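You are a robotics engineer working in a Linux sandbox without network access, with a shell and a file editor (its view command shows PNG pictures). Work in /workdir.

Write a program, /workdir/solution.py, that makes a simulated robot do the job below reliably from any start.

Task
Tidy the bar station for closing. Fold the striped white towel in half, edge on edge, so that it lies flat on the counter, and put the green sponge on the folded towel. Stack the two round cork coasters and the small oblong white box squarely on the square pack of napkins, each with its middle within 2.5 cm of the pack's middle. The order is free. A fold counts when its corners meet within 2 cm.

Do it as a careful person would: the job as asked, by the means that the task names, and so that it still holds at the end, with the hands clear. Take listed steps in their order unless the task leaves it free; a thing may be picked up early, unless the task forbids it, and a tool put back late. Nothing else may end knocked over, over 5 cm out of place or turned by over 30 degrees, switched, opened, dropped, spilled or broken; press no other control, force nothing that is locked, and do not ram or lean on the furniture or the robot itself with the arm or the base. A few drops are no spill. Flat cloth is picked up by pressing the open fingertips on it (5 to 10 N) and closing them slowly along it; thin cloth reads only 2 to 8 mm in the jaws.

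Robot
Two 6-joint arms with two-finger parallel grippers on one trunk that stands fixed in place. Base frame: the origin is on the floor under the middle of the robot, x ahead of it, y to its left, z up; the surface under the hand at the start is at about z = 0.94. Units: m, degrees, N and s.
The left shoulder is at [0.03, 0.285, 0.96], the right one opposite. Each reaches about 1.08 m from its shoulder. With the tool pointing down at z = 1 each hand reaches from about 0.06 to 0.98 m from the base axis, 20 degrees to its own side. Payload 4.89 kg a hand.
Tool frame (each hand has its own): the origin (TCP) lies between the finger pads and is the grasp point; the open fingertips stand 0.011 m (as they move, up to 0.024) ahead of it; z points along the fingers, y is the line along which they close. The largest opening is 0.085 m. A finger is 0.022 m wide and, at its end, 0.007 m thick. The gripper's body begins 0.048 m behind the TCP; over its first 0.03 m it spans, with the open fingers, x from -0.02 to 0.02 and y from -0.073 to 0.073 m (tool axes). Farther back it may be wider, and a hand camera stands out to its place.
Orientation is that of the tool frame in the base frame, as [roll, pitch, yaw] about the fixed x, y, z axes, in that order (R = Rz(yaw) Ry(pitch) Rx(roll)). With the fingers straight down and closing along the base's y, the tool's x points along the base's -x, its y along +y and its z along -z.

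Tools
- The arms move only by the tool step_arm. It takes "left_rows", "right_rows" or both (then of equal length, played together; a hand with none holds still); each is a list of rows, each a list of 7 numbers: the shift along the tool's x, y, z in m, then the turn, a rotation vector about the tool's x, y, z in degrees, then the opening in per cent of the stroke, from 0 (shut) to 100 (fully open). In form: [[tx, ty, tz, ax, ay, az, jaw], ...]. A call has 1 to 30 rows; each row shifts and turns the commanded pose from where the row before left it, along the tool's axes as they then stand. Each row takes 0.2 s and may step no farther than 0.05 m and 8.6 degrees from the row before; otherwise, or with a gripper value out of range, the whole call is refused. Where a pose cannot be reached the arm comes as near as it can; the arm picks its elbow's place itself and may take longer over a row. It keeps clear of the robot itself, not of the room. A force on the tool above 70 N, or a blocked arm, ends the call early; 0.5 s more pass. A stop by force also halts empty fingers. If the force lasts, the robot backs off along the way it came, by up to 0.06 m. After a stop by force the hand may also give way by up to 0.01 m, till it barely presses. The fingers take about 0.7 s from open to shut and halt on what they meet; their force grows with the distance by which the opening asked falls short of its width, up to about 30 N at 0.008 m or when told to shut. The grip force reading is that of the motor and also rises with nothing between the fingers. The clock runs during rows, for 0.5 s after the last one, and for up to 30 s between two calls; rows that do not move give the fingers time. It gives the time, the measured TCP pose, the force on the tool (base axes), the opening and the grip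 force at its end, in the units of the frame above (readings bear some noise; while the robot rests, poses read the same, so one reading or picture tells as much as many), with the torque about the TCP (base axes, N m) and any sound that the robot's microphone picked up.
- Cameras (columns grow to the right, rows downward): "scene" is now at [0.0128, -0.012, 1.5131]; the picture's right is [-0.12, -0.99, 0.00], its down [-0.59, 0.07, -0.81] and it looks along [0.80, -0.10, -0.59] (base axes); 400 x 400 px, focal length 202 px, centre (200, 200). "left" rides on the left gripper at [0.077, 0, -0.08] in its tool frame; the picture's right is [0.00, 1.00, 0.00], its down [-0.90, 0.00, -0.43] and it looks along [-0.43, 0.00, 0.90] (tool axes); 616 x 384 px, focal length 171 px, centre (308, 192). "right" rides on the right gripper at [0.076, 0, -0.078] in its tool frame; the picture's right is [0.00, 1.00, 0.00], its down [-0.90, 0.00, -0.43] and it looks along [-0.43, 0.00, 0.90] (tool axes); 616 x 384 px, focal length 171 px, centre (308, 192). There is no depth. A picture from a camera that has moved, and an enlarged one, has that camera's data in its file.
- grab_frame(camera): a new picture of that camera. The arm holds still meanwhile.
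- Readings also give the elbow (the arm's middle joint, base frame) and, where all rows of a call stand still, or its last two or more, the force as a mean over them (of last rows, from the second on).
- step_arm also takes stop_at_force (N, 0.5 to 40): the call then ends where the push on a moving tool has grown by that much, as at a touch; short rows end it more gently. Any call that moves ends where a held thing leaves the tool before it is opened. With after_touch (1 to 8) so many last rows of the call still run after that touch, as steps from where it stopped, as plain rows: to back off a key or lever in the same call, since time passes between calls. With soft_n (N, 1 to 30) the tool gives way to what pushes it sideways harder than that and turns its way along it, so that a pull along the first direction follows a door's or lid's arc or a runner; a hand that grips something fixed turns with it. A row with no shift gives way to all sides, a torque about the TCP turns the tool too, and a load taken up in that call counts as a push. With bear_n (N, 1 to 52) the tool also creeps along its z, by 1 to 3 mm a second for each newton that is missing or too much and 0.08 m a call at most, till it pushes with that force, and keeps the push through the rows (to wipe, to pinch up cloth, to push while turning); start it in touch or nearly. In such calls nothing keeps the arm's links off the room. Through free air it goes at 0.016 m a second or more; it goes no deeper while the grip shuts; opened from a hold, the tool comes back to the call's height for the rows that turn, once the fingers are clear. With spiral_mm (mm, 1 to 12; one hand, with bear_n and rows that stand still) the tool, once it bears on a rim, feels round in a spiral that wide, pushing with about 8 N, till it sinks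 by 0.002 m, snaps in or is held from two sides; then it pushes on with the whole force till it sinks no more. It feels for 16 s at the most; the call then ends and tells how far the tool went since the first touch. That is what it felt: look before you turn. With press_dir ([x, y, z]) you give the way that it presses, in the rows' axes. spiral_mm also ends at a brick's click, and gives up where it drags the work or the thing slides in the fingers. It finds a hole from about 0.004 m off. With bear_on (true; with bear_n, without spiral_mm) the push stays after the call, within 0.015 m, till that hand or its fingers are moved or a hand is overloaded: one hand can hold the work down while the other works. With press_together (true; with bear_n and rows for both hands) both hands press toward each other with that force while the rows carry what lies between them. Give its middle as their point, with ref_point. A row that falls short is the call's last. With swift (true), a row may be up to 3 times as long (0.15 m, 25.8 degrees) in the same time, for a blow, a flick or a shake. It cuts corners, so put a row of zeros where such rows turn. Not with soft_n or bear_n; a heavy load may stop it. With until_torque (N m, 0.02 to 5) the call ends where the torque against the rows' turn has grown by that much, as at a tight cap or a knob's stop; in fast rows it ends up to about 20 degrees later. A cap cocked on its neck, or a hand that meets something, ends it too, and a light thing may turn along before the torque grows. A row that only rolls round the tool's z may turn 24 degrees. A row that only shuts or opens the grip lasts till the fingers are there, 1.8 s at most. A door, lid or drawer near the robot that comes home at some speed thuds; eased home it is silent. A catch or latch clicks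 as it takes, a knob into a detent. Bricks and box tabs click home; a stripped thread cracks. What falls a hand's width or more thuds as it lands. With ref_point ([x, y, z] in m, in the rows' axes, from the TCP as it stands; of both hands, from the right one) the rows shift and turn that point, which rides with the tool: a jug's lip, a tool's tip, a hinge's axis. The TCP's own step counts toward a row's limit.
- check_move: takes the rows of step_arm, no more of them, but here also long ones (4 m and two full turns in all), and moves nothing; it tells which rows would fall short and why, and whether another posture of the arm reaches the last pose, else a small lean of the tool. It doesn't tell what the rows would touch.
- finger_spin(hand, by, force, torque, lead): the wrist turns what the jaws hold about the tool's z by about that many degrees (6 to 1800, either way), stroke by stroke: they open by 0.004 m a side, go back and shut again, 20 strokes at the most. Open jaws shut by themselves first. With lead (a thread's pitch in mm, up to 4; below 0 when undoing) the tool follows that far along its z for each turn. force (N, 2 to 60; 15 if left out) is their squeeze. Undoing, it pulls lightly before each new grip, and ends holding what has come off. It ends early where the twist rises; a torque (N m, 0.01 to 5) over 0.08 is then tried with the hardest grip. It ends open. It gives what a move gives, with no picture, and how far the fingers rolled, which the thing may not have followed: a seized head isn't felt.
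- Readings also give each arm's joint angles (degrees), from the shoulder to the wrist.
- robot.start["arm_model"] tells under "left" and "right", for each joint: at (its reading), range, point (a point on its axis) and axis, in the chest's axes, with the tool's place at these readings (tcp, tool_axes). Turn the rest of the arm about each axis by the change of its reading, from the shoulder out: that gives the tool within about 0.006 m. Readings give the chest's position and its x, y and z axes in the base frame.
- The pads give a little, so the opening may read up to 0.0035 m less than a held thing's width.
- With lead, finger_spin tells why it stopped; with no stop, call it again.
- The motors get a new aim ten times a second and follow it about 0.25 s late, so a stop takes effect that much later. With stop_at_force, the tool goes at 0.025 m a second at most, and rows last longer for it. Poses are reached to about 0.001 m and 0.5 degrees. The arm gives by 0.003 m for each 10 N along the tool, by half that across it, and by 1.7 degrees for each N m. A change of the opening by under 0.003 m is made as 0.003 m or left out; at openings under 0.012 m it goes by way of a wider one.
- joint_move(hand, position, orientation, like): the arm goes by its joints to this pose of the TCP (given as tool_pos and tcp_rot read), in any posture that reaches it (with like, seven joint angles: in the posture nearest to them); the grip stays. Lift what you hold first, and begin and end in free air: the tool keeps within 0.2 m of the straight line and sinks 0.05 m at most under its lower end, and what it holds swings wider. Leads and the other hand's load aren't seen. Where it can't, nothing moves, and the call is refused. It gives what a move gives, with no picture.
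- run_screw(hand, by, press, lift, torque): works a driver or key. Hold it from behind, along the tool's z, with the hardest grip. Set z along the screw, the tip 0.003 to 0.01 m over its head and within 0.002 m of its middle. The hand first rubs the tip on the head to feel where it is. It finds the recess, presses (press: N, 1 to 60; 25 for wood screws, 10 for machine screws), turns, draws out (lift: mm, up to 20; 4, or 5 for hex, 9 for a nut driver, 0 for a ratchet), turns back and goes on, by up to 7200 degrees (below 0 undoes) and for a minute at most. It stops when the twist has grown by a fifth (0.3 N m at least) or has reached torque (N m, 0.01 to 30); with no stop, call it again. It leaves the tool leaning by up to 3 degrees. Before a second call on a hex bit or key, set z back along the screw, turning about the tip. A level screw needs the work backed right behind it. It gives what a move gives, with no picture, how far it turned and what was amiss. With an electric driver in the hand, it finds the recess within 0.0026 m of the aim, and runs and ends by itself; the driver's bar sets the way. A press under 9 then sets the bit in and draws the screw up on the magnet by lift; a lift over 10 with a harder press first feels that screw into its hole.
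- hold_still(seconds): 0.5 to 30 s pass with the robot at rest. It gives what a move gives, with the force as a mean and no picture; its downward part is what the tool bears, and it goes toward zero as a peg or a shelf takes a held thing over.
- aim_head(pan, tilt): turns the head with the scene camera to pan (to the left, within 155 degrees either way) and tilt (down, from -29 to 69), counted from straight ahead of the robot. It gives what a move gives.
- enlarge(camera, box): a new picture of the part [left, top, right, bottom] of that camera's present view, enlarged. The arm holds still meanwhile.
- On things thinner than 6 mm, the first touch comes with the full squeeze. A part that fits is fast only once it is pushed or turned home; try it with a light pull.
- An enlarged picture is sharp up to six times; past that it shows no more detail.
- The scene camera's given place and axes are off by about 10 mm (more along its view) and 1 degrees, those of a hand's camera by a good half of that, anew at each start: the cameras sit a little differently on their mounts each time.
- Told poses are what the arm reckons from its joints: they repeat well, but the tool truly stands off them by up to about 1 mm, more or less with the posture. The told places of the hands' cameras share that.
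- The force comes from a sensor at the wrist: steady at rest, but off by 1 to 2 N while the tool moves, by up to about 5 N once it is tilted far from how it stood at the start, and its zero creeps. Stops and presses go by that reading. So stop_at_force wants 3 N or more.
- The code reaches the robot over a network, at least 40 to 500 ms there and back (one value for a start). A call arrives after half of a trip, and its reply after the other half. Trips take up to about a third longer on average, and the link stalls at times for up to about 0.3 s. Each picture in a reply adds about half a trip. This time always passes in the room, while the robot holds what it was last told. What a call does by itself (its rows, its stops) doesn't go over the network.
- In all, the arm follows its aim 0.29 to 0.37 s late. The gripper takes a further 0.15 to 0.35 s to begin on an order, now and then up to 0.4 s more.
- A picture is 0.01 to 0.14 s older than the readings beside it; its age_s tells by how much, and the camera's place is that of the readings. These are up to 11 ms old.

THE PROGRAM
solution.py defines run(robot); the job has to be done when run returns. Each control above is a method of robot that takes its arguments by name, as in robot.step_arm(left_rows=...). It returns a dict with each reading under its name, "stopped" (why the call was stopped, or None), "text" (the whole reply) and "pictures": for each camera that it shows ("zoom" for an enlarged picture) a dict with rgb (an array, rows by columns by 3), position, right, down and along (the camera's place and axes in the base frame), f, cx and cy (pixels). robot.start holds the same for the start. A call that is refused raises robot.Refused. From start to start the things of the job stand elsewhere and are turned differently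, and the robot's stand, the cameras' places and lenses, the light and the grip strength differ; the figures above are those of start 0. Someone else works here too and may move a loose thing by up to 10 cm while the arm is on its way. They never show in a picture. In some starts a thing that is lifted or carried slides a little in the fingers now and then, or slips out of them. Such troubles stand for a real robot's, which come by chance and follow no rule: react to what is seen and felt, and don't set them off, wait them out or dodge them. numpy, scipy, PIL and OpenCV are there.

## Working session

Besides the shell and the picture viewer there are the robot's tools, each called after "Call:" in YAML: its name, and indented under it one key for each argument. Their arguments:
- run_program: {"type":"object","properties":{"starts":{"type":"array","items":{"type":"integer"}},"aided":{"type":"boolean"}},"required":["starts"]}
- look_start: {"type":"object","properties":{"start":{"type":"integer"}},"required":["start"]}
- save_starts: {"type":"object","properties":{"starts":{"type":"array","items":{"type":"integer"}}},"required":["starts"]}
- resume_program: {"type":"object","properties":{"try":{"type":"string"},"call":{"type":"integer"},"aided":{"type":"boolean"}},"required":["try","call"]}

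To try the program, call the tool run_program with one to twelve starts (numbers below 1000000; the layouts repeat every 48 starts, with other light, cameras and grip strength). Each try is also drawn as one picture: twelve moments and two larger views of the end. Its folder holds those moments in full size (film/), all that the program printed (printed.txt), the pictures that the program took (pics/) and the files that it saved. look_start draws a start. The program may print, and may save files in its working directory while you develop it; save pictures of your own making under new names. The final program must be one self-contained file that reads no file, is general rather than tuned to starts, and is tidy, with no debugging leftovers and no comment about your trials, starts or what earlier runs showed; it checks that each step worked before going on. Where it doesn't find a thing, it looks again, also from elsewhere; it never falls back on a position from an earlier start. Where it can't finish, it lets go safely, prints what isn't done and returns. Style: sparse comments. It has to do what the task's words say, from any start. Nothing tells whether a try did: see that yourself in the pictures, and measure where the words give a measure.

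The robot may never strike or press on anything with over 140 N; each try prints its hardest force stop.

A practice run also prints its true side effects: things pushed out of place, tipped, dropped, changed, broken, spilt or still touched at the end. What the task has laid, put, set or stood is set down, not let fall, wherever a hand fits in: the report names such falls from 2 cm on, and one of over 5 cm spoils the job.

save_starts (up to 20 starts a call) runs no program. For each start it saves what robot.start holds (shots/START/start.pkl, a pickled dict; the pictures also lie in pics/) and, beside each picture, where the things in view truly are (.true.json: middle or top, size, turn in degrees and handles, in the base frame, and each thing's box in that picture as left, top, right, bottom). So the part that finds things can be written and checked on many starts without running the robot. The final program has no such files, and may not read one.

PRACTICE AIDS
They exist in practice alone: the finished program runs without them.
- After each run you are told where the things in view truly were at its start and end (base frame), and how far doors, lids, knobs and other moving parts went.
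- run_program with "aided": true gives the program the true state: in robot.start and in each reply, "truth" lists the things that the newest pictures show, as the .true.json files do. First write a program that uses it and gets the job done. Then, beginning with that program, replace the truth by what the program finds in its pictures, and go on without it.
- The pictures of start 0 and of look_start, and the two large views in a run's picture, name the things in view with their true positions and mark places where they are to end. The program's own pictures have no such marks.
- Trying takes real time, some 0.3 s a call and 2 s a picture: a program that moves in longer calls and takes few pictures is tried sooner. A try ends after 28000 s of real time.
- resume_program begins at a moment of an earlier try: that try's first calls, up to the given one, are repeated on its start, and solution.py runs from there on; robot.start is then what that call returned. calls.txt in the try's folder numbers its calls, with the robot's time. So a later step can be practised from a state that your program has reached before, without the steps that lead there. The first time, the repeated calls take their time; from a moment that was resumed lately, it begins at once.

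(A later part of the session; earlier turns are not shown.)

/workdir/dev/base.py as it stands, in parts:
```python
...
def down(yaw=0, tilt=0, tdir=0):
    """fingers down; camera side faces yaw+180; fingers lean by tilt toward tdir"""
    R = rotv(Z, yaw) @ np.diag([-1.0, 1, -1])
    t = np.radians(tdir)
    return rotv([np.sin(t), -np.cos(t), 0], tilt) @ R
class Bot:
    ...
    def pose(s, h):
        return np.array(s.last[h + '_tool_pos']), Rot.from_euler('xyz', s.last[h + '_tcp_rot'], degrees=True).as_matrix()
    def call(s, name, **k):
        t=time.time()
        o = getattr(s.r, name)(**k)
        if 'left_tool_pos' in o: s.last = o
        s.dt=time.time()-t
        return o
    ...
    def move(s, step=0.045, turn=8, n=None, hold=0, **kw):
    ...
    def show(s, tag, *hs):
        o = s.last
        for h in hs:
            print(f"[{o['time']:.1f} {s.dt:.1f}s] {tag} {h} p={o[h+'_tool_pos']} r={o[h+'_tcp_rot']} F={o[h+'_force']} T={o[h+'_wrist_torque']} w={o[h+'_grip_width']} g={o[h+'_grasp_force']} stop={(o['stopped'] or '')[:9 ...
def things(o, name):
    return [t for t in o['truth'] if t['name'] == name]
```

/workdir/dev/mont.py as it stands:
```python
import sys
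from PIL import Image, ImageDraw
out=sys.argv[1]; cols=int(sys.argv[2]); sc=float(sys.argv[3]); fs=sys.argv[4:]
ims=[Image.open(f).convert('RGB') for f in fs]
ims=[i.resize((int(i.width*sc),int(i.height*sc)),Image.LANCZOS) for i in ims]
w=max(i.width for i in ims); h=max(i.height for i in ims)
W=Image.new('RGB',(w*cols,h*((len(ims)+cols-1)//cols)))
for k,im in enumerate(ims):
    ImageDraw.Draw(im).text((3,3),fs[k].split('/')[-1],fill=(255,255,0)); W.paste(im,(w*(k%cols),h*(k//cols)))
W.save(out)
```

```bash
cd /workdir && cat > dev/e5.py <<'E'
def find(b,name,near,cam):
    o=b.call('grab_frame', camera=cam); t=sorted(things(o,name),key=lambda t:np.linalg.norm(np.array(t['centre'][:2])-near[:2]))
    return t[0] if t else None
def tipdrag(b,h,pt,R,d,F,name,jaw=0):
    p=np.array(pt)-R@[0,0,0.0237]
    b.move(**{h:(p+[0,0,0.1],R,jaw)}); b.move(**{h:(p+[0,0,0.02],R,jaw)})
    b.move(**{h:(p-[0,0,0.02],R)},step=0.003,stop_at_force=3)
    q=b.pose(h)[0]; dn=[float(x) for x in R.T@-Z]
    o=b.move(**{h:(q+d,R)},step=0.01,bear_n=F,press_dir=dn); print(name,'drag',np.array(o[h+'_tool_pos'])-q,o[h+'_force'],o['stopped'])
    b.move(**{h:(b.pose(h)[0]+[0,0,0.1],R)})
    t=find(b,name,pt+d,h); print('  ',pt,t and (t['centre'],t.get('yaw'),t.get('corners')))
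def towel(b,tag):
    o=b.call('grab_frame', camera='scene'); t=things(o,'bar towel')
    print(tag,[ (x['own_corners'],x['top_z'],x['lies_open']) for x in t])
def run(robot):
    b = Bot(robot)
    t=things(robot.start,'bar towel')[0]; K=np.array(t['corners'])[:,:2]
    if t['centre'][0]<0.8:
        tipdrag(b,'left',np.array([0.98,0.157,0.972]),down(-16,25,-16),np.array([-0.12,0.03,0]),4,'sponge')
        b.move(left=([0.5,0.3,1.2],down(0)))
        tipdrag(b,'right',np.array([0.995,-0.06,0.97]),down(20,35,20),np.array([-0.12,0.04,0]),4,'cocktail pick box')
        return
    b.move(left=([0.6,0.1,1.2],down(0)))
    tipdrag(b,'left',np.array([1.035,0.16,0.946]),down(-15,38,-15),np.array([-0.15,0.0,0]),5,'coaster')
    fr,fl,nl,nr=K
    P={'left':(nl+fl)/2-[0,0.03],'right':(nr+fr)/2+[0,0.03]}
    R={'left':down(-50,27,-50),'right':down(50,12,50)}
    b.move(**{h:([*P[h],1.05]-R[h]@[0,0,0.0237],R[h],50) for h in P})
    for h in P:
        b.move(**{h:([*P[h],0.955]-R[h]@[0,0,0.0237],R[h])})
        b.move(**{h:([*P[h],0.93]-R[h]@[0,0,0.0237],R[h])},step=0.003,stop_at_force=4)
    b.move(**{h:(None,None,None) for h in P},n=3,bear_n=7); b.show('bear',*P)
    b.move(**{h:(None,None,0) for h in P},n=6,hold=1,bear_n=7); b.show('shut',*P); towel(b,'pinched')
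    R={'left':down(-85,15,-85),'right':down(85,10,85)}
    mv=lambda dx,z: b.move(**{h:([P[h][0]+dx,P[h][1],z]-R[h]@[0,0,0.0237],R[h]) for h in P},step=0.015)
    R0={h:b.pose(h)[1] for h in P}; R,R1=R0,R
    mv(-0.0,1.0); towel(b,'half'); R=R1; mv(-0.09,1.11); towel(b,'up'); b.call('grab_frame',camera='left')
    mv(-0.09,1.09);mv(-0.1,1.066); mv(-0.15,1.006); mv(-0.23,0.948); towel(b,'down')
    b.move(**{h:(None,None,30) for h in P},n=4)
    b.move(**{h:(b.pose(h)[0]+[0,0,0.15],R[h]) for h in P},step=0.02); towel(b,'end')
    b.call('grab_frame',camera='left')
E
cat dev/base.py dev/e5.py > solution.py
```

```text
(no output)
```

Call:
run_program:
  starts: [0,5]
  aided: true

```text
start 0: the program ran to its end; ended at 47 s after 29 calls; force stops 0; side effects: none; picture: runs/009_start0/film.png
truly, at the start (base frame, m): bar towel middle [0.956, -0.131, 0.941], its own corners [[0.81, 0.026, 0.941], [0.808, -0.275, 0.941], [1.092, -0.283, 0.941], [1.094, 0.018, 0.943]], 100% lying open; mixing counter top [0.74, 0.7, 0.94], turned -90.0 degrees; coaster middle [1.065, 0.153, 0.943], turned 76.0 degrees; napkin pack middle [0.558, 0.174, 0.96], turned -180.0 degrees; coaster middle [1.055, 0.328, 0.943], turned -45.0 degrees; cocktail pick box middle [0.57, 0.008, 0.955], turned -90.0 degrees; sponge middle [0.449, -0.214, 0.956]
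truly, at the end (base frame, m): bar towel middle [0.765, -0.135, 0.943], its own corners [[0.793, 0.026, 0.941], [0.81, -0.276, 0.941], [0.852, -0.287, 0.941], [0.853, 0.014, 0.943]], 59% lying open; coaster middle [1.051, 0.152, 0.943], turned 76.0 degrees; napkin pack middle [0.558, 0.174, 0.96], turned -180.0 degrees; coaster middle [1.055, 0.328, 0.943], turned -45.0 degrees; cocktail pick box middle [0.57, 0.008, 0.955], turned -90.0 degrees; sponge middle [0.449, -0.214, 0.956]; rinser plate middle [0.805, 0.388, 0.963], slid to -0.0 (shut 0.0, open 0.006)
truly, parts that move: rinser plate slides from 0 (shut) to 6 (open) mm: -0 at the start, -0 to -0 on the way, -0 at the end
coaster drag [-0.1503 -0.0008 -0.0059] [2.0, -2.5, 6.1] None
   [1.035 0.16  0.946] ([1.051, 0.152, 0.943], 76.0, None)
[24.8 6.2s] bear left p=[0.9461, -0.0004, 0.9656] r=[179.6, 27.0, 129.7] F=[0.3, 0.3, 7.8] T=[0.22, 0.11, 0.04] w=0.0429 g=1.0 stop=
[24.8 6.2s] bear right p=[0.9467, -0.2526, 0.9649] r=[-179.8, 12.1, -129.8] F=[1.5, -0.2, 6.6] T=[0.08, 0.18, 0.02] w=0.0429 g=0.6 stop=
[28.4 22.4s] shut left p=[0.9458, -0.002, 0.9676] r=[179.8, 27.2, 129.7] F=[0.7, -3.7, 9.4] T=[0.13, 0.01, 0.05] w=0.0024 g=24.1 stop=
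[28.4 22.4s] shut right p=[0.9466, -0.2508, 0.967] r=[-179.9, 12.2, -129.8] F=[1.0, 2.1, 6.7] T=[0.06, 0.05, 0.01] w=0.0021 g=26.9 stop=
pinched [([[0.833, 0.02, 0.941], [0.824, -0.281, 0.941], [1.072, -0.287, 0.941], [1.08, 0.013, 0.943]], 0.956, 0.89)]
half [([[0.853, 0.021, 0.941], [0.844, -0.28, 0.941], [1.056, -0.29, 0.941], [1.061, 0.01, 0.942]], 1.004, 0.75)]
up [([[0.855, 0.021, 0.941], [0.846, -0.279, 0.941], [1.0, -0.288, 0.941], [1.012, 0.014, 0.944]], 1.038, 0.54)]
down [([[0.798, 0.025, 0.941], [0.812, -0.276, 0.941], [0.849, -0.287, 0.941], [0.844, 0.013, 0.943]], 0.96, 0.55)]
end [([[0.793, 0.026, 0.941], [0.81, -0.276, 0.941], [0.852, -0.287, 0.941], [0.853, 0.014, 0.943]], 0.962, 0.59)]

start 5: the program ran to its end; ended at 30 s after 13 calls; force stops 0; side effects: sponge tipped; picture: runs/009_start5/film.png
truly, at the start (base frame, m): bar towel middle [0.544, 0.231, 0.941], its own corners [[0.69, 0.073, 0.941], [0.692, 0.375, 0.941], [0.408, 0.383, 0.941], [0.406, 0.082, 0.943]], 100% lying open; mixing counter top [0.76, -0.6, 0.94], turned 90.0 degrees; coaster middle [0.442, -0.037, 0.943], turned 159.0 degrees; napkin pack middle [0.738, -0.127, 0.96], turned -166.0 degrees; coaster middle [0.542, -0.199, 0.943], turned 67.0 degrees; cocktail pick box middle [1.021, -0.06, 0.955], turned 90.0 degrees; sponge middle [0.99, 0.157, 0.956]; rinser plate middle [0.695, -0.288, 0.963], slid to -0.0 (shut 0.0, open 0.006); ice block middle [0.64, -0.508, 1.01], turned 85.0 degrees; small shaker tin middle [0.775, -0.525, 1.183], turned 90.0 degrees
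truly, at the end (base frame, m): bar towel middle [0.544, 0.231, 0.941], its own corners [[0.69, 0.073, 0.941], [0.692, 0.375, 0.941], [0.408, 0.383, 0.941], [0.406, 0.082, 0.943]], 100% lying open; coaster middle [0.442, -0.037, 0.943], turned 159.0 degrees; napkin pack middle [0.738, -0.127, 0.96], turned -166.0 degrees; coaster middle [0.542, -0.199, 0.943], turned 67.0 degrees; cocktail pick box middle [0.907, -0.022, 0.955], turned 89.0 degrees; sponge middle [0.957, 0.169, 0.973]; rinser plate middle [0.695, -0.288, 0.963], slid to -0.0 (shut 0.0, open 0.006)
truly, parts that move: rinser plate slides from 0 (shut) to 6 (open) mm: -0 at the start, -0 to -0 on the way, -0 at the end
sponge drag [-0.1196  0.0293 -0.011 ] [1.0, 0.7, 0.5] None
   [0.98  0.157 0.972] ([0.957, 0.169, 0.973], None, [[0.939, 0.123, 0.991], [0.97, 0.122, 0.953], [0.974, 0.214, 0.954], [0.943, 0.216, 0.992]])
cocktail pick box drag [-0.1196  0.0403 -0.0001] [2.7, -0.9, 4.2] None
   [ 0.995 -0.06   0.97 ] ([0.907, -0.022, 0.955], 89.0, None)
```

```bash
cd /workdir; cat runs/009_start0/calls.txt | tail -16 | tr '\n' ';'; python3 - <<'E'
from PIL import Image
import glob
fs=sorted(glob.glob('runs/009_start0/pics/*scene.png'))[1:]
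W=Image.new('RGB',(400*5,400))
for k,f in enumerate(fs): W.paste(Image.open(f).crop((110,110,270,270)).resize((400,400),Image.LANCZOS),(400*k,0))
fs=sorted(glob.glob('runs/009_start0/pics/*left.png'))[1:]
V=Image.new('RGB',(2000,784)); V.paste(W,(0,0))
for k,f in enumerate(fs): V.paste(Image.open(f),(616*k,400))
V.resize((1500,588)).save('m1.png')
E
```

```text
14 28.4 s step_arm;15 28.6 s grab_frame;16 30.2 s step_arm;17 30.4 s grab_frame;18 31.9 s step_arm;19 32.0 s grab_frame;20 32.2 s grab_frame;21 33.5 s step_arm;22 34.7 s step_arm;23 37.2 s step_arm;24 39.5 s step_arm;25 39.7 s grab_frame;26 43.9 s step_arm;27 46.4 s step_arm;28 46.6 s grab_frame;29 46.8 s grab_frame;
```

View /workdir/m1.png

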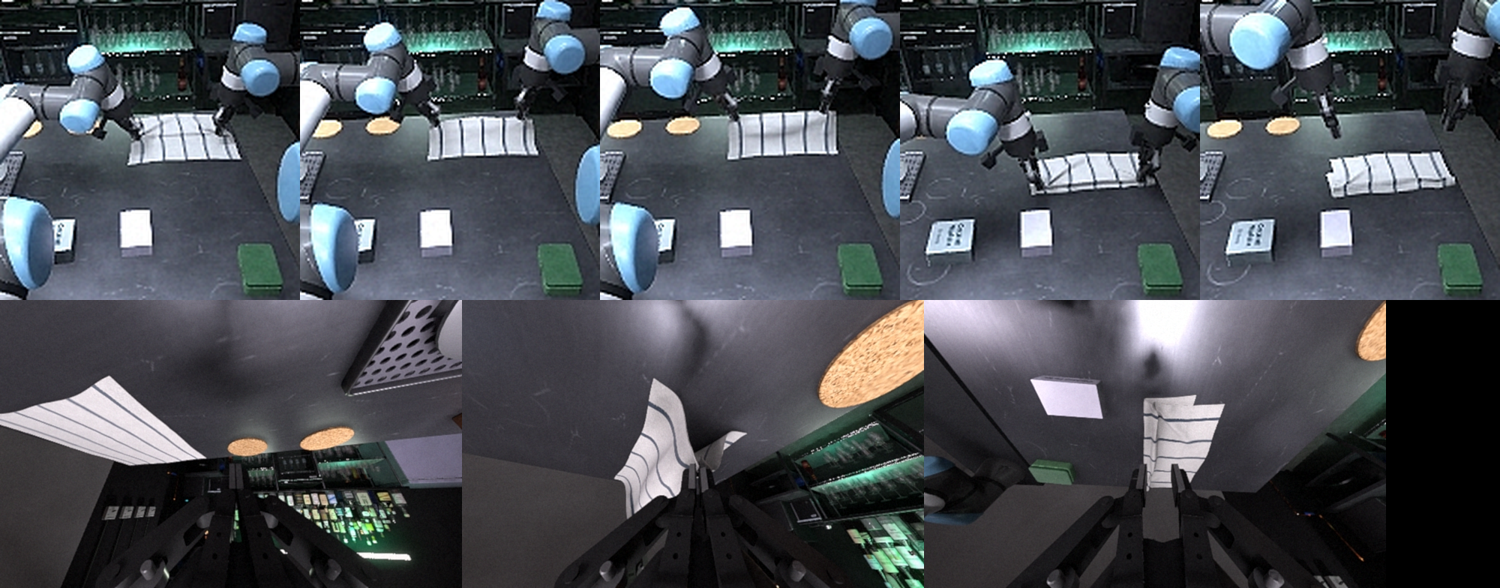

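```bash
cd /workdir && cat > dev/e6.py <<'E'
def run(robot):
    b = Bot(robot)
    log=[]
    for (x,y,z),yaw,lean in (((0.50,0.22,1.22),0,0),((0.60,0.24,1.22),-90,0),((0.70,0.20,1.20),0,20),((0.82,0.18,1.13),0,32),((0.62,0.16,1.18),75,0)):
        o=b.move(left=([x,y,z],down(yaw,lean,0),100),right=([x,-y,z],down(-yaw,lean,0),100),hold=1)
        if o['stopped']: print(o['stopped'])
        for h in('left','right'):
            p=b.call('grab_frame',camera=h)['pictures'][h]
            log.append(dict(hand=h,pic=p,state={k:v for k,v in o.items() if k not in('pictures',)}))
    pickle.dump(log,open('survey.pkl','wb'))
E
cat dev/base.py dev/e6.py > solution.py
```

```text
(no output)
```

Call:
run_program:
  starts: [0,10,25,23,3,8,16,30,33,36,46,5]

```text
start 0: the program ran to its end; ended at 16 s after 15 calls; force stops 0; side effects: none; picture: runs/010_start0/film.png
truly, at the start (base frame, m): bar towel middle [0.956, -0.131, 0.941], its own corners [[0.81, 0.026, 0.941], [0.808, -0.275, 0.941], [1.092, -0.283, 0.941], [1.094, 0.018, 0.943]], 100% lying open; mixing counter top [0.74, 0.7, 0.94], turned -90.0 degrees; coaster middle [1.065, 0.153, 0.943], turned 76.0 degrees; napkin pack middle [0.558, 0.174, 0.96], turned -180.0 degrees; coaster middle [1.055, 0.328, 0.943], turned -45.0 degrees; cocktail pick box middle [0.57, 0.008, 0.955], turned -90.0 degrees; sponge middle [0.449, -0.214, 0.956]
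truly, at the end (base frame, m): bar towel middle [0.956, -0.131, 0.941], its own corners [[0.81, 0.026, 0.941], [0.808, -0.275, 0.941], [1.092, -0.283, 0.941], [1.094, 0.018, 0.943]], 100% lying open; mixing counter top [0.74, 0.7, 0.94], turned -90.0 degrees; coaster middle [1.065, 0.153, 0.943], turned 76.0 degrees; napkin pack middle [0.558, 0.174, 0.96], turned -180.0 degrees; coaster middle [1.055, 0.328, 0.943], turned -45.0 degrees; cocktail pick box middle [0.57, 0.008, 0.955], turned -90.0 degrees; sponge middle [0.449, -0.214, 0.956]; rinser plate middle [0.805, 0.388, 0.963], slid to -0.0 (shut 0.0, open 0.006)
truly, parts that move: rinser plate slides from 0 (shut) to 6 (open) mm: -0 at the start, -0 to -0 on the way, -0 at the end

start 10: the program ran to its end; ended at 16 s after 15 calls; force stops 0; side effects: none; picture: runs/010_start10/film.png
truly, at the start (base frame, m): bar towel middle [0.956, -0.131, 0.941], its own corners [[0.81, 0.026, 0.941], [0.808, -0.275, 0.941], [1.092, -0.283, 0.941], [1.094, 0.018, 0.943]], 100% lying open; mixing counter top [0.74, 0.7, 0.94], turned -90.0 degrees; coaster middle [0.843, 0.165, 0.943], turned -18.0 degrees; napkin pack middle [0.688, -0.043, 0.96], turned 73.0 degrees; coaster middle [1.015, 0.386, 0.943], turned -85.0 degrees; cocktail pick box middle [0.422, 0.024, 0.955], turned -90.0 degrees; sponge middle [0.672, -0.265, 0.956]; rinser plate middle [0.805, 0.388, 0.963], slid to -0.0 (shut 0.0, open 0.006)
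truly, at the end (base frame, m): bar towel middle [0.956, -0.131, 0.941], its own corners [[0.81, 0.026, 0.941], [0.808, -0.275, 0.941], [1.092, -0.283, 0.941], [1.094, 0.018, 0.943]], 100% lying open; mixing counter top [0.74, 0.7, 0.94], turned -90.0 degrees; coaster middle [0.843, 0.165, 0.943], turned -18.0 degrees; napkin pack middle [0.688, -0.043, 0.96], turned 73.0 degrees; coaster middle [1.015, 0.386, 0.943], turned -85.0 degrees; cocktail pick box middle [0.422, 0.024, 0.955], turned -90.0 degrees; sponge middle [0.672, -0.265, 0.956]; rinser plate middle [0.805, 0.388, 0.963], slid to -0.0 (shut 0.0, open 0.006)
truly, parts that move: rinser plate slides from 0 (shut) to 6 (open) mm: -0 at the start, -0 to -0 on the way, -0 at the end

start 25: the program ran to its end; ended at 14 s after 15 calls; force stops 0; side effects: none; picture: runs/010_start25/film.png
truly, at the start (base frame, m): bar towel middle [0.956, -0.131, 0.941], its own corners [[0.81, 0.026, 0.941], [0.808, -0.275, 0.941], [1.092, -0.283, 0.941], [1.094, 0.018, 0.943]], 100% lying open; mixing counter top [0.74, 0.7, 0.94], turned -90.0 degrees; coaster middle [1.063, 0.113, 0.943], turned 19.0 degrees; napkin pack middle [0.822, 0.092, 0.96], turned 64.0 degrees; coaster middle [0.969, 0.262, 0.943], turned 136.0 degrees; cocktail pick box middle [0.421, 0.054, 0.955], turned -90.0 degrees; sponge middle [0.693, 0.049, 0.956]; rinser plate middle [0.805, 0.388, 0.963], slid to -0.0 (shut 0.0, open 0.006)
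truly, at the end (base frame, m): bar towel middle [0.956, -0.131, 0.941], its own corners [[0.81, 0.026, 0.941], [0.808, -0.275, 0.941], [1.092, -0.283, 0.941], [1.094, 0.018, 0.943]], 100% lying open; mixing counter top [0.74, 0.7, 0.94], turned -90.0 degrees; coaster middle [1.063, 0.113, 0.943], turned 19.0 degrees; napkin pack middle [0.822, 0.092, 0.96], turned 64.0 degrees; coaster middle [0.969, 0.262, 0.943], turned 136.0 degrees; cocktail pick box middle [0.421, 0.054, 0.955], turned -90.0 degrees; sponge middle [0.693, 0.049, 0.956]; rinser plate middle [0.805, 0.388, 0.963], slid to -0.0 (shut 0.0, open 0.006)
truly, parts that move: rinser plate slides from 0 (shut) to 6 (open) mm: -0 at the start, -0 to -0 on the way, -0 at the end

start 23: the program ran to its end; ended at 14 s after 15 calls; force stops 0; side effects: none; picture: runs/010_start23/film.png
truly, at the start (base frame, m): bar towel middle [0.716, -0.017, 0.941], its own corners [[0.931, -0.026, 0.941], [0.719, 0.189, 0.941], [0.513, -0.006, 0.941], [0.724, -0.221, 0.943]], 100% lying open; coaster middle [0.833, -0.252, 0.943], turned 111.0 degrees; napkin pack middle [0.919, -0.116, 0.96], turned -30.0 degrees; coaster middle [1.033, -0.383, 0.943], turned -3.0 degrees; cocktail pick box middle [0.985, 0.199, 0.955], turned 135.0 degrees
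truly, at the end (base frame, m): bar towel middle [0.716, -0.017, 0.941], its own corners [[0.931, -0.026, 0.941], [0.719, 0.189, 0.941], [0.513, -0.006, 0.941], [0.724, -0.221, 0.943]], 100% lying open; mixing counter top [1.457, -0.453, 0.94], turned 135.0 degrees; coaster middle [0.833, -0.252, 0.943], turned 111.0 degrees; napkin pack middle [0.919, -0.116, 0.96], turned -30.0 degrees; coaster middle [1.033, -0.383, 0.943], turned -3.0 degrees; cocktail pick box middle [0.985, 0.199, 0.955], turned 135.0 degrees; sponge middle [1.03, 0.385, 0.956]
truly, parts that move: rinser plate slides from 0 (shut) to 6 (open) mm: -0 at the start, -0 to -0 on the way, -0 at the end

start 3: the program ran to its end; ended at 14 s after 15 calls; force stops 0; side effects: none; picture: runs/010_start3/film.png
truly, at the start (base frame, m): bar towel middle [0.544, 0.132, 0.941], its own corners [[0.69, -0.026, 0.941], [0.692, 0.275, 0.941], [0.408, 0.283, 0.941], [0.406, -0.018, 0.943]], 100% lying open; coaster middle [0.594, -0.196, 0.943], turned -92.0 degrees; napkin pack middle [0.731, -0.099, 0.96], turned 138.0 degrees; coaster middle [0.542, -0.389, 0.943], turned 117.0 degrees; cocktail pick box middle [1.012, -0.031, 0.955], turned 90.0 degrees; sponge middle [0.78, 0.108, 0.956]; rinser plate middle [0.695, -0.388, 0.963], slid to -0.0 (shut 0.0, open 0.006); ice block middle [0.64, -0.608, 1.01], turned 85.0 degrees
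truly, at the end (base frame, m): bar towel middle [0.544, 0.132, 0.941], its own corners [[0.69, -0.026, 0.941], [0.692, 0.275, 0.941], [0.408, 0.283, 0.941], [0.406, -0.018, 0.943]], 100% lying open; mixing counter top [0.76, -0.7, 0.94], turned 90.0 degrees; coaster middle [0.594, -0.196, 0.943], turned -92.0 degrees; napkin pack middle [0.731, -0.099, 0.96], turned 138.0 degrees; coaster middle [0.542, -0.389, 0.943], turned 117.0 degrees; cocktail pick box middle [1.012, -0.031, 0.955], turned 90.0 degrees; sponge middle [0.78, 0.108, 0.956]; rinser plate middle [0.695, -0.388, 0.963], slid to -0.0 (shut 0.0, open 0.006)
truly, parts that move: rinser plate slides from 0 (shut) to 6 (open) mm: -0 at the start, -0 to -0 on the way, -0 at the end

start 8: the program ran to its end; ended at 16 s after 15 calls; force stops 0; side effects: none; picture: runs/010_start8/film.png
truly, at the start (base frame, m): bar towel middle [0.544, 0.231, 0.941], its own corners [[0.69, 0.073, 0.941], [0.692, 0.375, 0.941], [0.408, 0.383, 0.941], [0.406, 0.082, 0.943]], 100% lying open; mixing counter top [0.76, -0.6, 0.94], turned 90.0 degrees; coaster middle [0.451, -0.182, 0.943], turned 4.0 degrees; napkin pack middle [0.513, -0.023, 0.96], turned 25.0 degrees; coaster middle [0.505, -0.319, 0.943], turned -36.0 degrees; cocktail pick box middle [0.937, 0.033, 0.955], turned 90.0 degrees; sponge middle [0.865, 0.231, 0.956]; rinser plate middle [0.695, -0.288, 0.963], slid to -0.0 (shut 0.0, open 0.006); ice block middle [0.64, -0.508, 1.01], turned 85.0 degrees; small shaker tin middle [0.775, -0.525, 1.183], turned 90.0 degrees; shaker tin middle [0.775, -0.525, 1.05], turned 90.0 degrees
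truly, at the end (base frame, m): bar towel middle [0.544, 0.231, 0.941], its own corners [[0.69, 0.073, 0.941], [0.692, 0.375, 0.941], [0.408, 0.383, 0.941], [0.406, 0.082, 0.943]], 100% lying open; mixing counter top [0.76, -0.6, 0.94], turned 90.0 degrees; coaster middle [0.451, -0.182, 0.943], turned 4.0 degrees; napkin pack middle [0.513, -0.023, 0.96], turned 25.0 degrees; coaster middle [0.505, -0.319, 0.943], turned -36.0 degrees; cocktail pick box middle [0.937, 0.033, 0.955], turned 90.0 degrees; sponge middle [0.865, 0.231, 0.956]; rinser plate middle [0.695, -0.288, 0.963], slid to -0.0 (shut 0.0, open 0.006); ice block middle [0.64, -0.508, 1.01], turned 85.0 degrees; small shaker tin middle [0.775, -0.525, 1.183], turned 90.0 degrees; shaker tin middle [0.775, -0.525, 1.05], turned 90.0 degrees
truly, parts that move: rinser plate slides from 0 (shut) to 6 (open) mm: -0 at the start, -0 to -0 on the way, -0 at the end

start 16: the program ran to its end; ended at 14 s after 15 calls; force stops 0; side effects: none; picture: runs/010_start16/film.png
truly, at the start (base frame, m): bar towel middle [0.544, 0.132, 0.941], its own corners [[0.69, -0.026, 0.941], [0.692, 0.275, 0.941], [0.408, 0.283, 0.941], [0.406, -0.018, 0.943]], 100% lying open; coaster middle [0.507, -0.155, 0.943], turned -10.0 degrees; napkin pack middle [0.871, -0.219, 0.96], turned 28.0 degrees; coaster middle [0.469, -0.314, 0.943], turned 76.0 degrees; cocktail pick box middle [0.987, 0.124, 0.955], turned 90.0 degrees; sponge middle [0.999, -0.012, 0.956]; rinser plate middle [0.695, -0.388, 0.963], slid to -0.0 (shut 0.0, open 0.006); ice block middle [0.64, -0.608, 1.01], turned 85.0 degrees
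truly, at the end (base frame, m): bar towel middle [0.544, 0.132, 0.941], its own corners [[0.69, -0.026, 0.941], [0.692, 0.275, 0.941], [0.408, 0.283, 0.941], [0.406, -0.018, 0.943]], 100% lying open; mixing counter top [0.76, -0.7, 0.94], turned 90.0 degrees; coaster middle [0.507, -0.155, 0.943], turned -10.0 degrees; napkin pack middle [0.871, -0.219, 0.96], turned 28.0 degrees; coaster middle [0.469, -0.314, 0.943], turned 76.0 degrees; cocktail pick box middle [0.987, 0.124, 0.955], turned 90.0 degrees; sponge middle [0.999, -0.012, 0.956]; rinser plate middle [0.695, -0.388, 0.963], slid to -0.0 (shut 0.0, open 0.006)
truly, parts that move: rinser plate slides from 0 (shut) to 6 (open) mm: -0 at the start, -0 to -0 on the way, -0 at the end

start 30: the program ran to its end; ended at 15 s after 15 calls; force stops 0; side effects: none; picture: runs/010_start30/film.png
truly, at the start (base frame, m): bar towel middle [0.544, 0.131, 0.941], its own corners [[0.69, -0.027, 0.941], [0.692, 0.275, 0.941], [0.408, 0.283, 0.941], [0.406, -0.018, 0.943]], 100% lying open; mixing counter top [0.76, -0.7, 0.94], turned 90.0 degrees; coaster middle [0.484, -0.128, 0.943], turned -25.0 degrees; napkin pack middle [0.856, -0.264, 0.96], turned -29.0 degrees; coaster middle [0.463, -0.382, 0.943], turned 161.0 degrees; cocktail pick box middle [0.805, 0.046, 0.955], turned 90.0 degrees; sponge middle [0.963, 0.044, 0.956]; rinser plate middle [0.695, -0.388, 0.963], slid to -0.0 (shut 0.0, open 0.006)
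truly, at the end (base frame, m): bar towel middle [0.544, 0.131, 0.941], its own corners [[0.69, -0.027, 0.941], [0.692, 0.275, 0.941], [0.408, 0.283, 0.941], [0.406, -0.018, 0.943]], 100% lying open; mixing counter top [0.76, -0.7, 0.94], turned 90.0 degrees; coaster middle [0.484, -0.128, 0.943], turned -25.0 degrees; napkin pack middle [0.856, -0.264, 0.96], turned -29.0 degrees; coaster middle [0.463, -0.382, 0.943], turned 161.0 degrees; cocktail pick box middle [0.805, 0.046, 0.955], turned 90.0 degrees; sponge middle [0.963, 0.044, 0.956]; rinser plate middle [0.695, -0.388, 0.963], slid to -0.0 (shut 0.0, open 0.006)
truly, parts that move: rinser plate slides from 0 (shut) to 6 (open) mm: -0 at the start, -0 to -0 on the way, -0 at the end

start 33: the program ran to its end; ended at 15 s after 15 calls; force stops 0; side effects: none; picture: runs/010_start33/film.png
truly, at the start (base frame, m): bar towel middle [0.594, 0.181, 0.941], its own corners [[0.74, 0.023, 0.941], [0.742, 0.325, 0.941], [0.458, 0.333, 0.941], [0.456, 0.032, 0.943]], 100% lying open; coaster middle [0.724, -0.037, 0.943], turned 93.0 degrees; napkin pack middle [0.751, -0.168, 0.96], turned 177.0 degrees; coaster middle [0.562, -0.345, 0.943], turned -102.0 degrees; cocktail pick box middle [0.921, -0.104, 0.955], turned 90.0 degrees; sponge middle [1.081, 0.215, 0.956]; rinser plate middle [0.745, -0.338, 0.963], slid to -0.0 (shut 0.0, open 0.006); ice block middle [0.69, -0.558, 1.01], turned 85.0 degrees
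truly, at the end (base frame, m): bar towel middle [0.594, 0.181, 0.941], its own corners [[0.74, 0.023, 0.941], [0.742, 0.325, 0.941], [0.458, 0.333, 0.941], [0.456, 0.032, 0.943]], 100% lying open; mixing counter top [0.81, -0.65, 0.94], turned 90.0 degrees; coaster middle [0.724, -0.037, 0.943], turned 93.0 degrees; napkin pack middle [0.751, -0.168, 0.96], turned 177.0 degrees; coaster middle [0.562, -0.345, 0.943], turned -102.0 degrees; cocktail pick box middle [0.921, -0.104, 0.955], turned 90.0 degrees; sponge middle [1.081, 0.215, 0.956]; rinser plate middle [0.745, -0.338, 0.963], slid to -0.0 (shut 0.0, open 0.006); ice block middle [0.69, -0.558, 1.01], turned 85.0 degrees
truly, parts that move: rinser plate slides from 0 (shut) to 6 (open) mm: -0 at the start, -0 to -0 on the way, -0 at the end

start 36: the program ran to its end; ended at 17 s after 15 calls; force stops 0; side effects: none; picture: runs/010_start36/film.png
truly, at the start (base frame, m): bar towel middle [0.544, 0.231, 0.941], its own corners [[0.69, 0.073, 0.941], [0.692, 0.375, 0.941], [0.408, 0.383, 0.941], [0.406, 0.082, 0.943]], 100% lying open; mixing counter top [0.76, -0.6, 0.94], turned 90.0 degrees; coaster middle [0.554, -0.171, 0.943], turned 112.0 degrees; napkin pack middle [0.902, -0.09, 0.96], turned 157.0 degrees; coaster middle [0.439, -0.34, 0.943], turned -177.0 degrees; cocktail pick box middle [0.881, 0.103, 0.955], turned 90.0 degrees; sponge middle [0.956, 0.255, 0.956]; rinser plate middle [0.695, -0.288, 0.963], slid to -0.0 (shut 0.0, open 0.006); ice block middle [0.64, -0.508, 1.01], turned 85.0 degrees; small shaker tin middle [0.775, -0.525, 1.183], turned 90.0 degrees; shaker tin middle [0.775, -0.525, 1.05], turned 90.0 degrees; cutting board middle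 [0.579, -0.584, 0.96], turned 92.0 degrees; drip grate top [0.782, -0.615, 0.962], turned 90.0 degrees
truly, at the end (base frame, m): bar towel middle [0.544, 0.231, 0.941], its own corners [[0.69, 0.073, 0.941], [0.692, 0.375, 0.941], [0.408, 0.383, 0.941], [0.406, 0.082, 0.943]], 100% lying open; mixing counter top [0.76, -0.6, 0.94], turned 90.0 degrees; coaster middle [0.554, -0.171, 0.943], turned 112.0 degrees; napkin pack middle [0.902, -0.09, 0.96], turned 157.0 degrees; coaster middle [0.439, -0.34, 0.943], turned -177.0 degrees; cocktail pick box middle [0.881, 0.103, 0.955], turned 90.0 degrees; sponge middle [0.956, 0.255, 0.956]; rinser plate middle [0.695, -0.288, 0.963], slid to -0.0 (shut 0.0, open 0.006); ice block middle [0.64, -0.508, 1.01], turned 85.0 degrees; small shaker tin middle [0.775, -0.525, 1.183], turned 90.0 degrees; shaker tin middle [0.775, -0.525, 1.05], turned 90.0 degrees
truly, parts that move: rinser plate slides from 0 (shut) to 6 (open) mm: -0 at the start, -0 to -0 on the way, -0 at the end

start 46: the program ran to its end; ended at 17 s after 15 calls; force stops 0; side effects: none; picture: runs/010_start46/film.png
truly, at the start (base frame, m): bar towel middle [0.594, 0.231, 0.941], its own corners [[0.74, 0.073, 0.941], [0.742, 0.375, 0.941], [0.458, 0.383, 0.941], [0.456, 0.082, 0.943]], 100% lying open; coaster middle [0.541, 0.001, 0.943], turned -58.0 degrees; napkin pack middle [0.953, 0.015, 0.96], turned -27.0 degrees; coaster middle [0.533, -0.159, 0.943], turned 2.0 degrees; cocktail pick box middle [1.09, 0.225, 0.955], turned 90.0 degrees; sponge middle [0.819, 0.294, 0.956]; rinser plate middle [0.745, -0.288, 0.963], slid to -0.0 (shut 0.0, open 0.006); ice block middle [0.69, -0.508, 1.01],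 turned 85.0 degrees
truly, at the end (base frame, m): bar towel middle [0.594, 0.231, 0.941], its own corners [[0.74, 0.073, 0.941], [0.742, 0.375, 0.941], [0.458, 0.383, 0.941], [0.456, 0.082, 0.943]], 100% lying open; mixing counter top [0.81, -0.6, 0.94], turned 90.0 degrees; coaster middle [0.541, 0.001, 0.943], turned -58.0 degrees; napkin pack middle [0.953, 0.015, 0.96], turned -27.0 degrees; coaster middle [0.533, -0.159, 0.943], turned 2.0 degrees; cocktail pick box middle [1.09, 0.225, 0.955], turned 90.0 degrees; sponge middle [0.819, 0.294, 0.956]; rinser plate middle [0.745, -0.288, 0.963], slid to -0.0 (shut 0.0, open 0.006); ice block middle [0.69, -0.508, 1.01], turned 85.0 degrees; small shaker tin middle [0.825, -0.525, 1.183], turned 90.0 degrees; shaker tin middle [0.825, -0.525, 1.05], turned 90.0 degrees
truly, parts that move: rinser plate slides from 0 (shut) to 6 (open) mm: -0 at the start, -0 to -0 on the way, -0 at the end

start 5: the program ran to its end; ended at 21 s after 15 calls; force stops 0; side effects: none; picture: runs/010_start5/film.png
truly, at the start (base frame, m): bar towel middle [0.544, 0.231, 0.941], its own corners [[0.69, 0.073, 0.941], [0.692, 0.375, 0.941], [0.408, 0.383, 0.941], [0.406, 0.082, 0.943]], 100% lying open; mixing counter top [0.76, -0.6, 0.94], turned 90.0 degrees; coaster middle [0.442, -0.037, 0.943], turned 159.0 degrees; napkin pack middle [0.738, -0.127, 0.96], turned -166.0 degrees; coaster middle [0.542, -0.199, 0.943], turned 67.0 degrees; cocktail pick box middle [1.021, -0.06, 0.955], turned 90.0 degrees; sponge middle [0.99, 0.157, 0.956]; rinser plate middle [0.695, -0.288, 0.963], slid to -0.0 (shut 0.0, open 0.006); ice block middle [0.64, -0.508, 1.01], turned 85.0 degrees; small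 shaker tin middle [0.775, -0.525, 1.183], turned 90.0 degrees
truly, at the end (base frame, m): bar towel middle [0.544, 0.231, 0.941], its own corners [[0.69, 0.073, 0.941], [0.692, 0.375, 0.941], [0.408, 0.383, 0.941], [0.406, 0.082, 0.943]], 100% lying open; mixing counter top [0.76, -0.6, 0.94], turned 90.0 degrees; coaster middle [0.442, -0.037, 0.943], turned 159.0 degrees; napkin pack middle [0.738, -0.127, 0.96], turned -166.0 degrees; coaster middle [0.542, -0.199, 0.943], turned 67.0 degrees; cocktail pick box middle [1.021, -0.06, 0.955], turned 90.0 degrees; sponge middle [0.99, 0.157, 0.956]; rinser plate middle [0.695, -0.288, 0.963], slid to -0.0 (shut 0.0, open 0.006); ice block middle [0.64, -0.508, 1.01], turned 85.0 degrees; small shaker tin middle [0.775, -0.525, 1.183], turned 90.0 degrees; shaker tin middle [0.775, -0.525, 1.05], turned 90.0 degrees
truly, parts that move: rinser plate slides from 0 (shut) to 6 (open) mm: -0 at the start, -0 to -0 on the way, -0 at the end
```

```bash
cd /workdir; ls runs/010_start30 runs/010_start30/pics | tr '\n' ' '; python3 dev/mont.py m1.png 3 0.85 $(ls runs/010_start30/pics/*right.png | tail -5) $(ls runs/010_start25/pics/*left.png | tail -4)
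```

```text
runs/010_start30: calls.txt film film.png pics printed.txt solution.py survey.pkl  runs/010_start30/pics: 000_left.json 000_left.png 000_right.json 000_right.png 000_scene.json 000_scene.png 002_left.json 002_left.png 003_right.json 003_right.png 006_left.json 006_left.png 007_right.json 007_right.png 009_left.json 009_left.png 010_right.json 010_right.png 013_left.json 013_left.png 014_right.json 014_right.png 016_left.json 016_left.png 017_right.json 017_right.png 
```

View /workdir/m1.png

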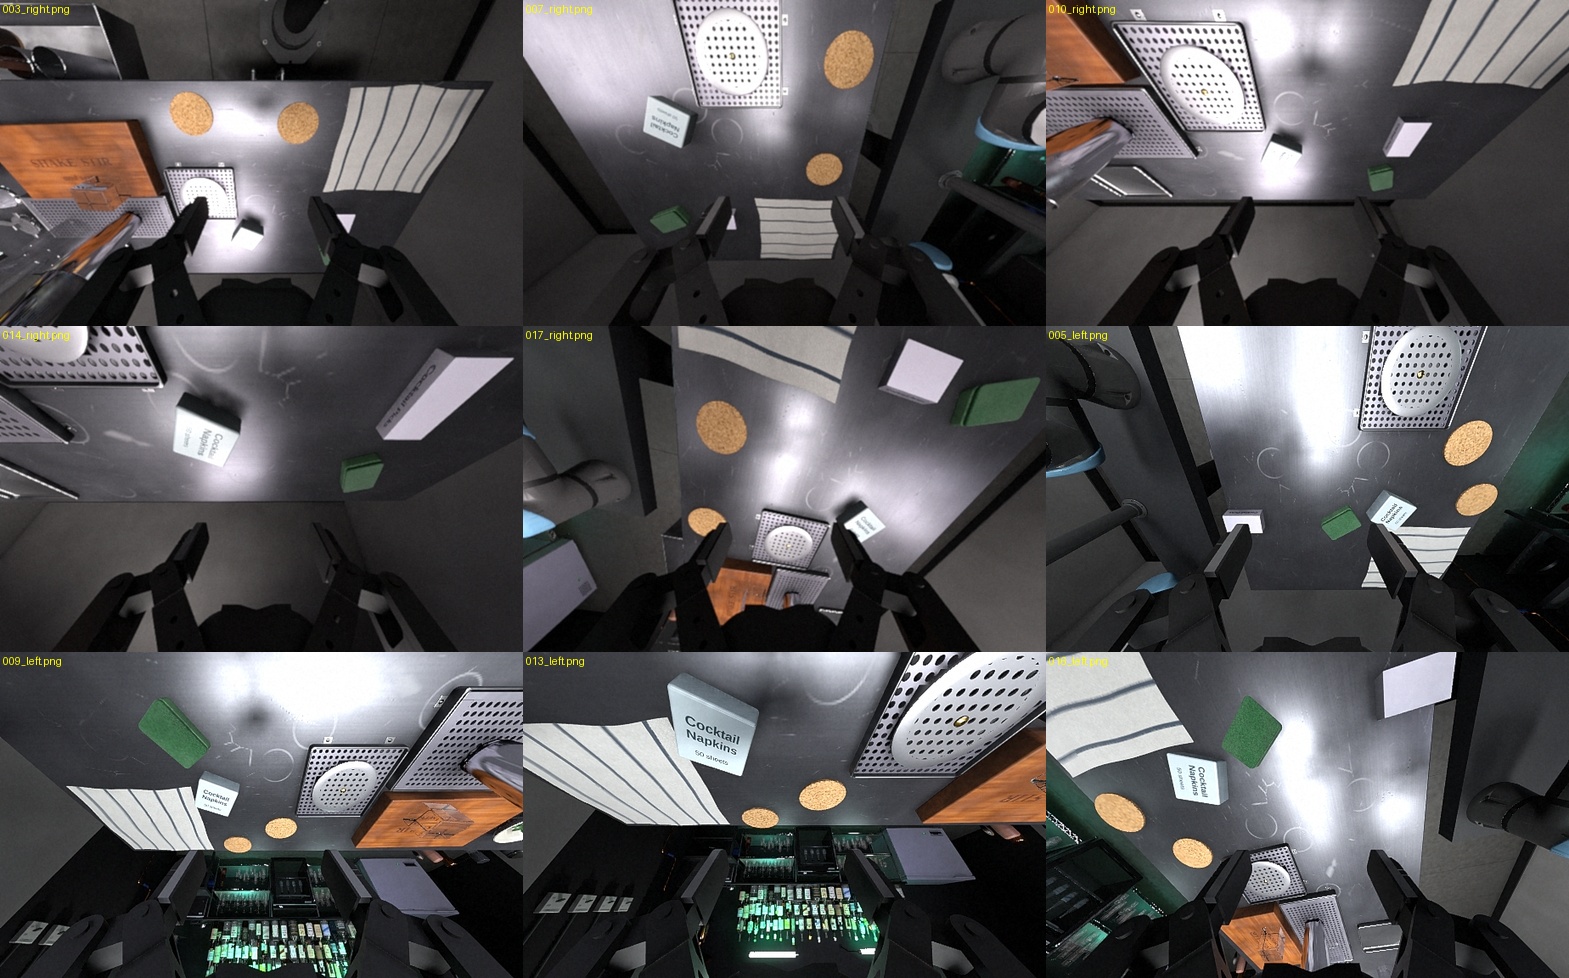

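```bash
cd /workdir/dev; cat > t2.py <<'E'
import cv2,pickle,sys,numpy as np
def flat(p,z,X,Y):
    A=np.array([p['right'],p['down'],p['along']]); D=np.stack([X,Y,np.full_like(X,z)],-1)-p['position']; C=D@A.T
    w=np.maximum(C[...,2],1e-3); u=(p['f']*C[...,0]/w+p['cx']-0.5).astype('f4'); v=(p['f']*C[...,1]/w+p['cy']-0.5).astype('f4')
    im=cv2.remap(p['rgb'],u,v,cv2.INTER_LINEAR).astype('f4')
    a=np.abs(C[...,0]/w); b=C[...,1]/w
    ok=(u>0)&(u<615)&(v>0)&(v<383)&(b<np.interp(a,[0,.55,.92,1.7],[.07,.07,.37,1.12]))&(C[...,2]>0.02)
    r=np.linalg.norm(D,axis=-1)
    ok&=(-D[...,2]/r>0.42)
    im[~ok]=np.nan
    return im
import warnings; warnings.simplefilter('ignore')
X,Y=np.meshgrid(np.arange(1.2,0.3,-.003),np.arange(0.6,-0.6,-.003),indexing='ij')
rows=[]
for s in (30,25,23,8):
    L=pickle.load(open(f'../runs/010_start{s}/survey.pkl','rb'))
    print(s,[l['pic']['f'] for l in L[:2]])
    r=[]
    for z,q in((0.942,50),(0.942,0),(0.975,25)):
        S=np.array([flat(l['pic'],z,X,Y) for l in L])
        r.append(np.nan_to_num(np.nanmedian(S,0) if q==50 else np.nanmin(S,0) if q==0 else np.nanmean(S,0)))
    r.append(np.repeat((np.isfinite(S[...,0]).sum(0)*28)[...,None],3,2))
    rows.append(np.hstack(r))
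cv2.imwrite('../m1.png',np.vstack(rows)[...,::-1].clip(0,255).astype('u1'))
E
python3 t2.py
```

```text
30 [171.0, 171.0]
25 [171.0, 171.0]
23 [171.0, 171.0]
8 [171.0, 171.0]
```

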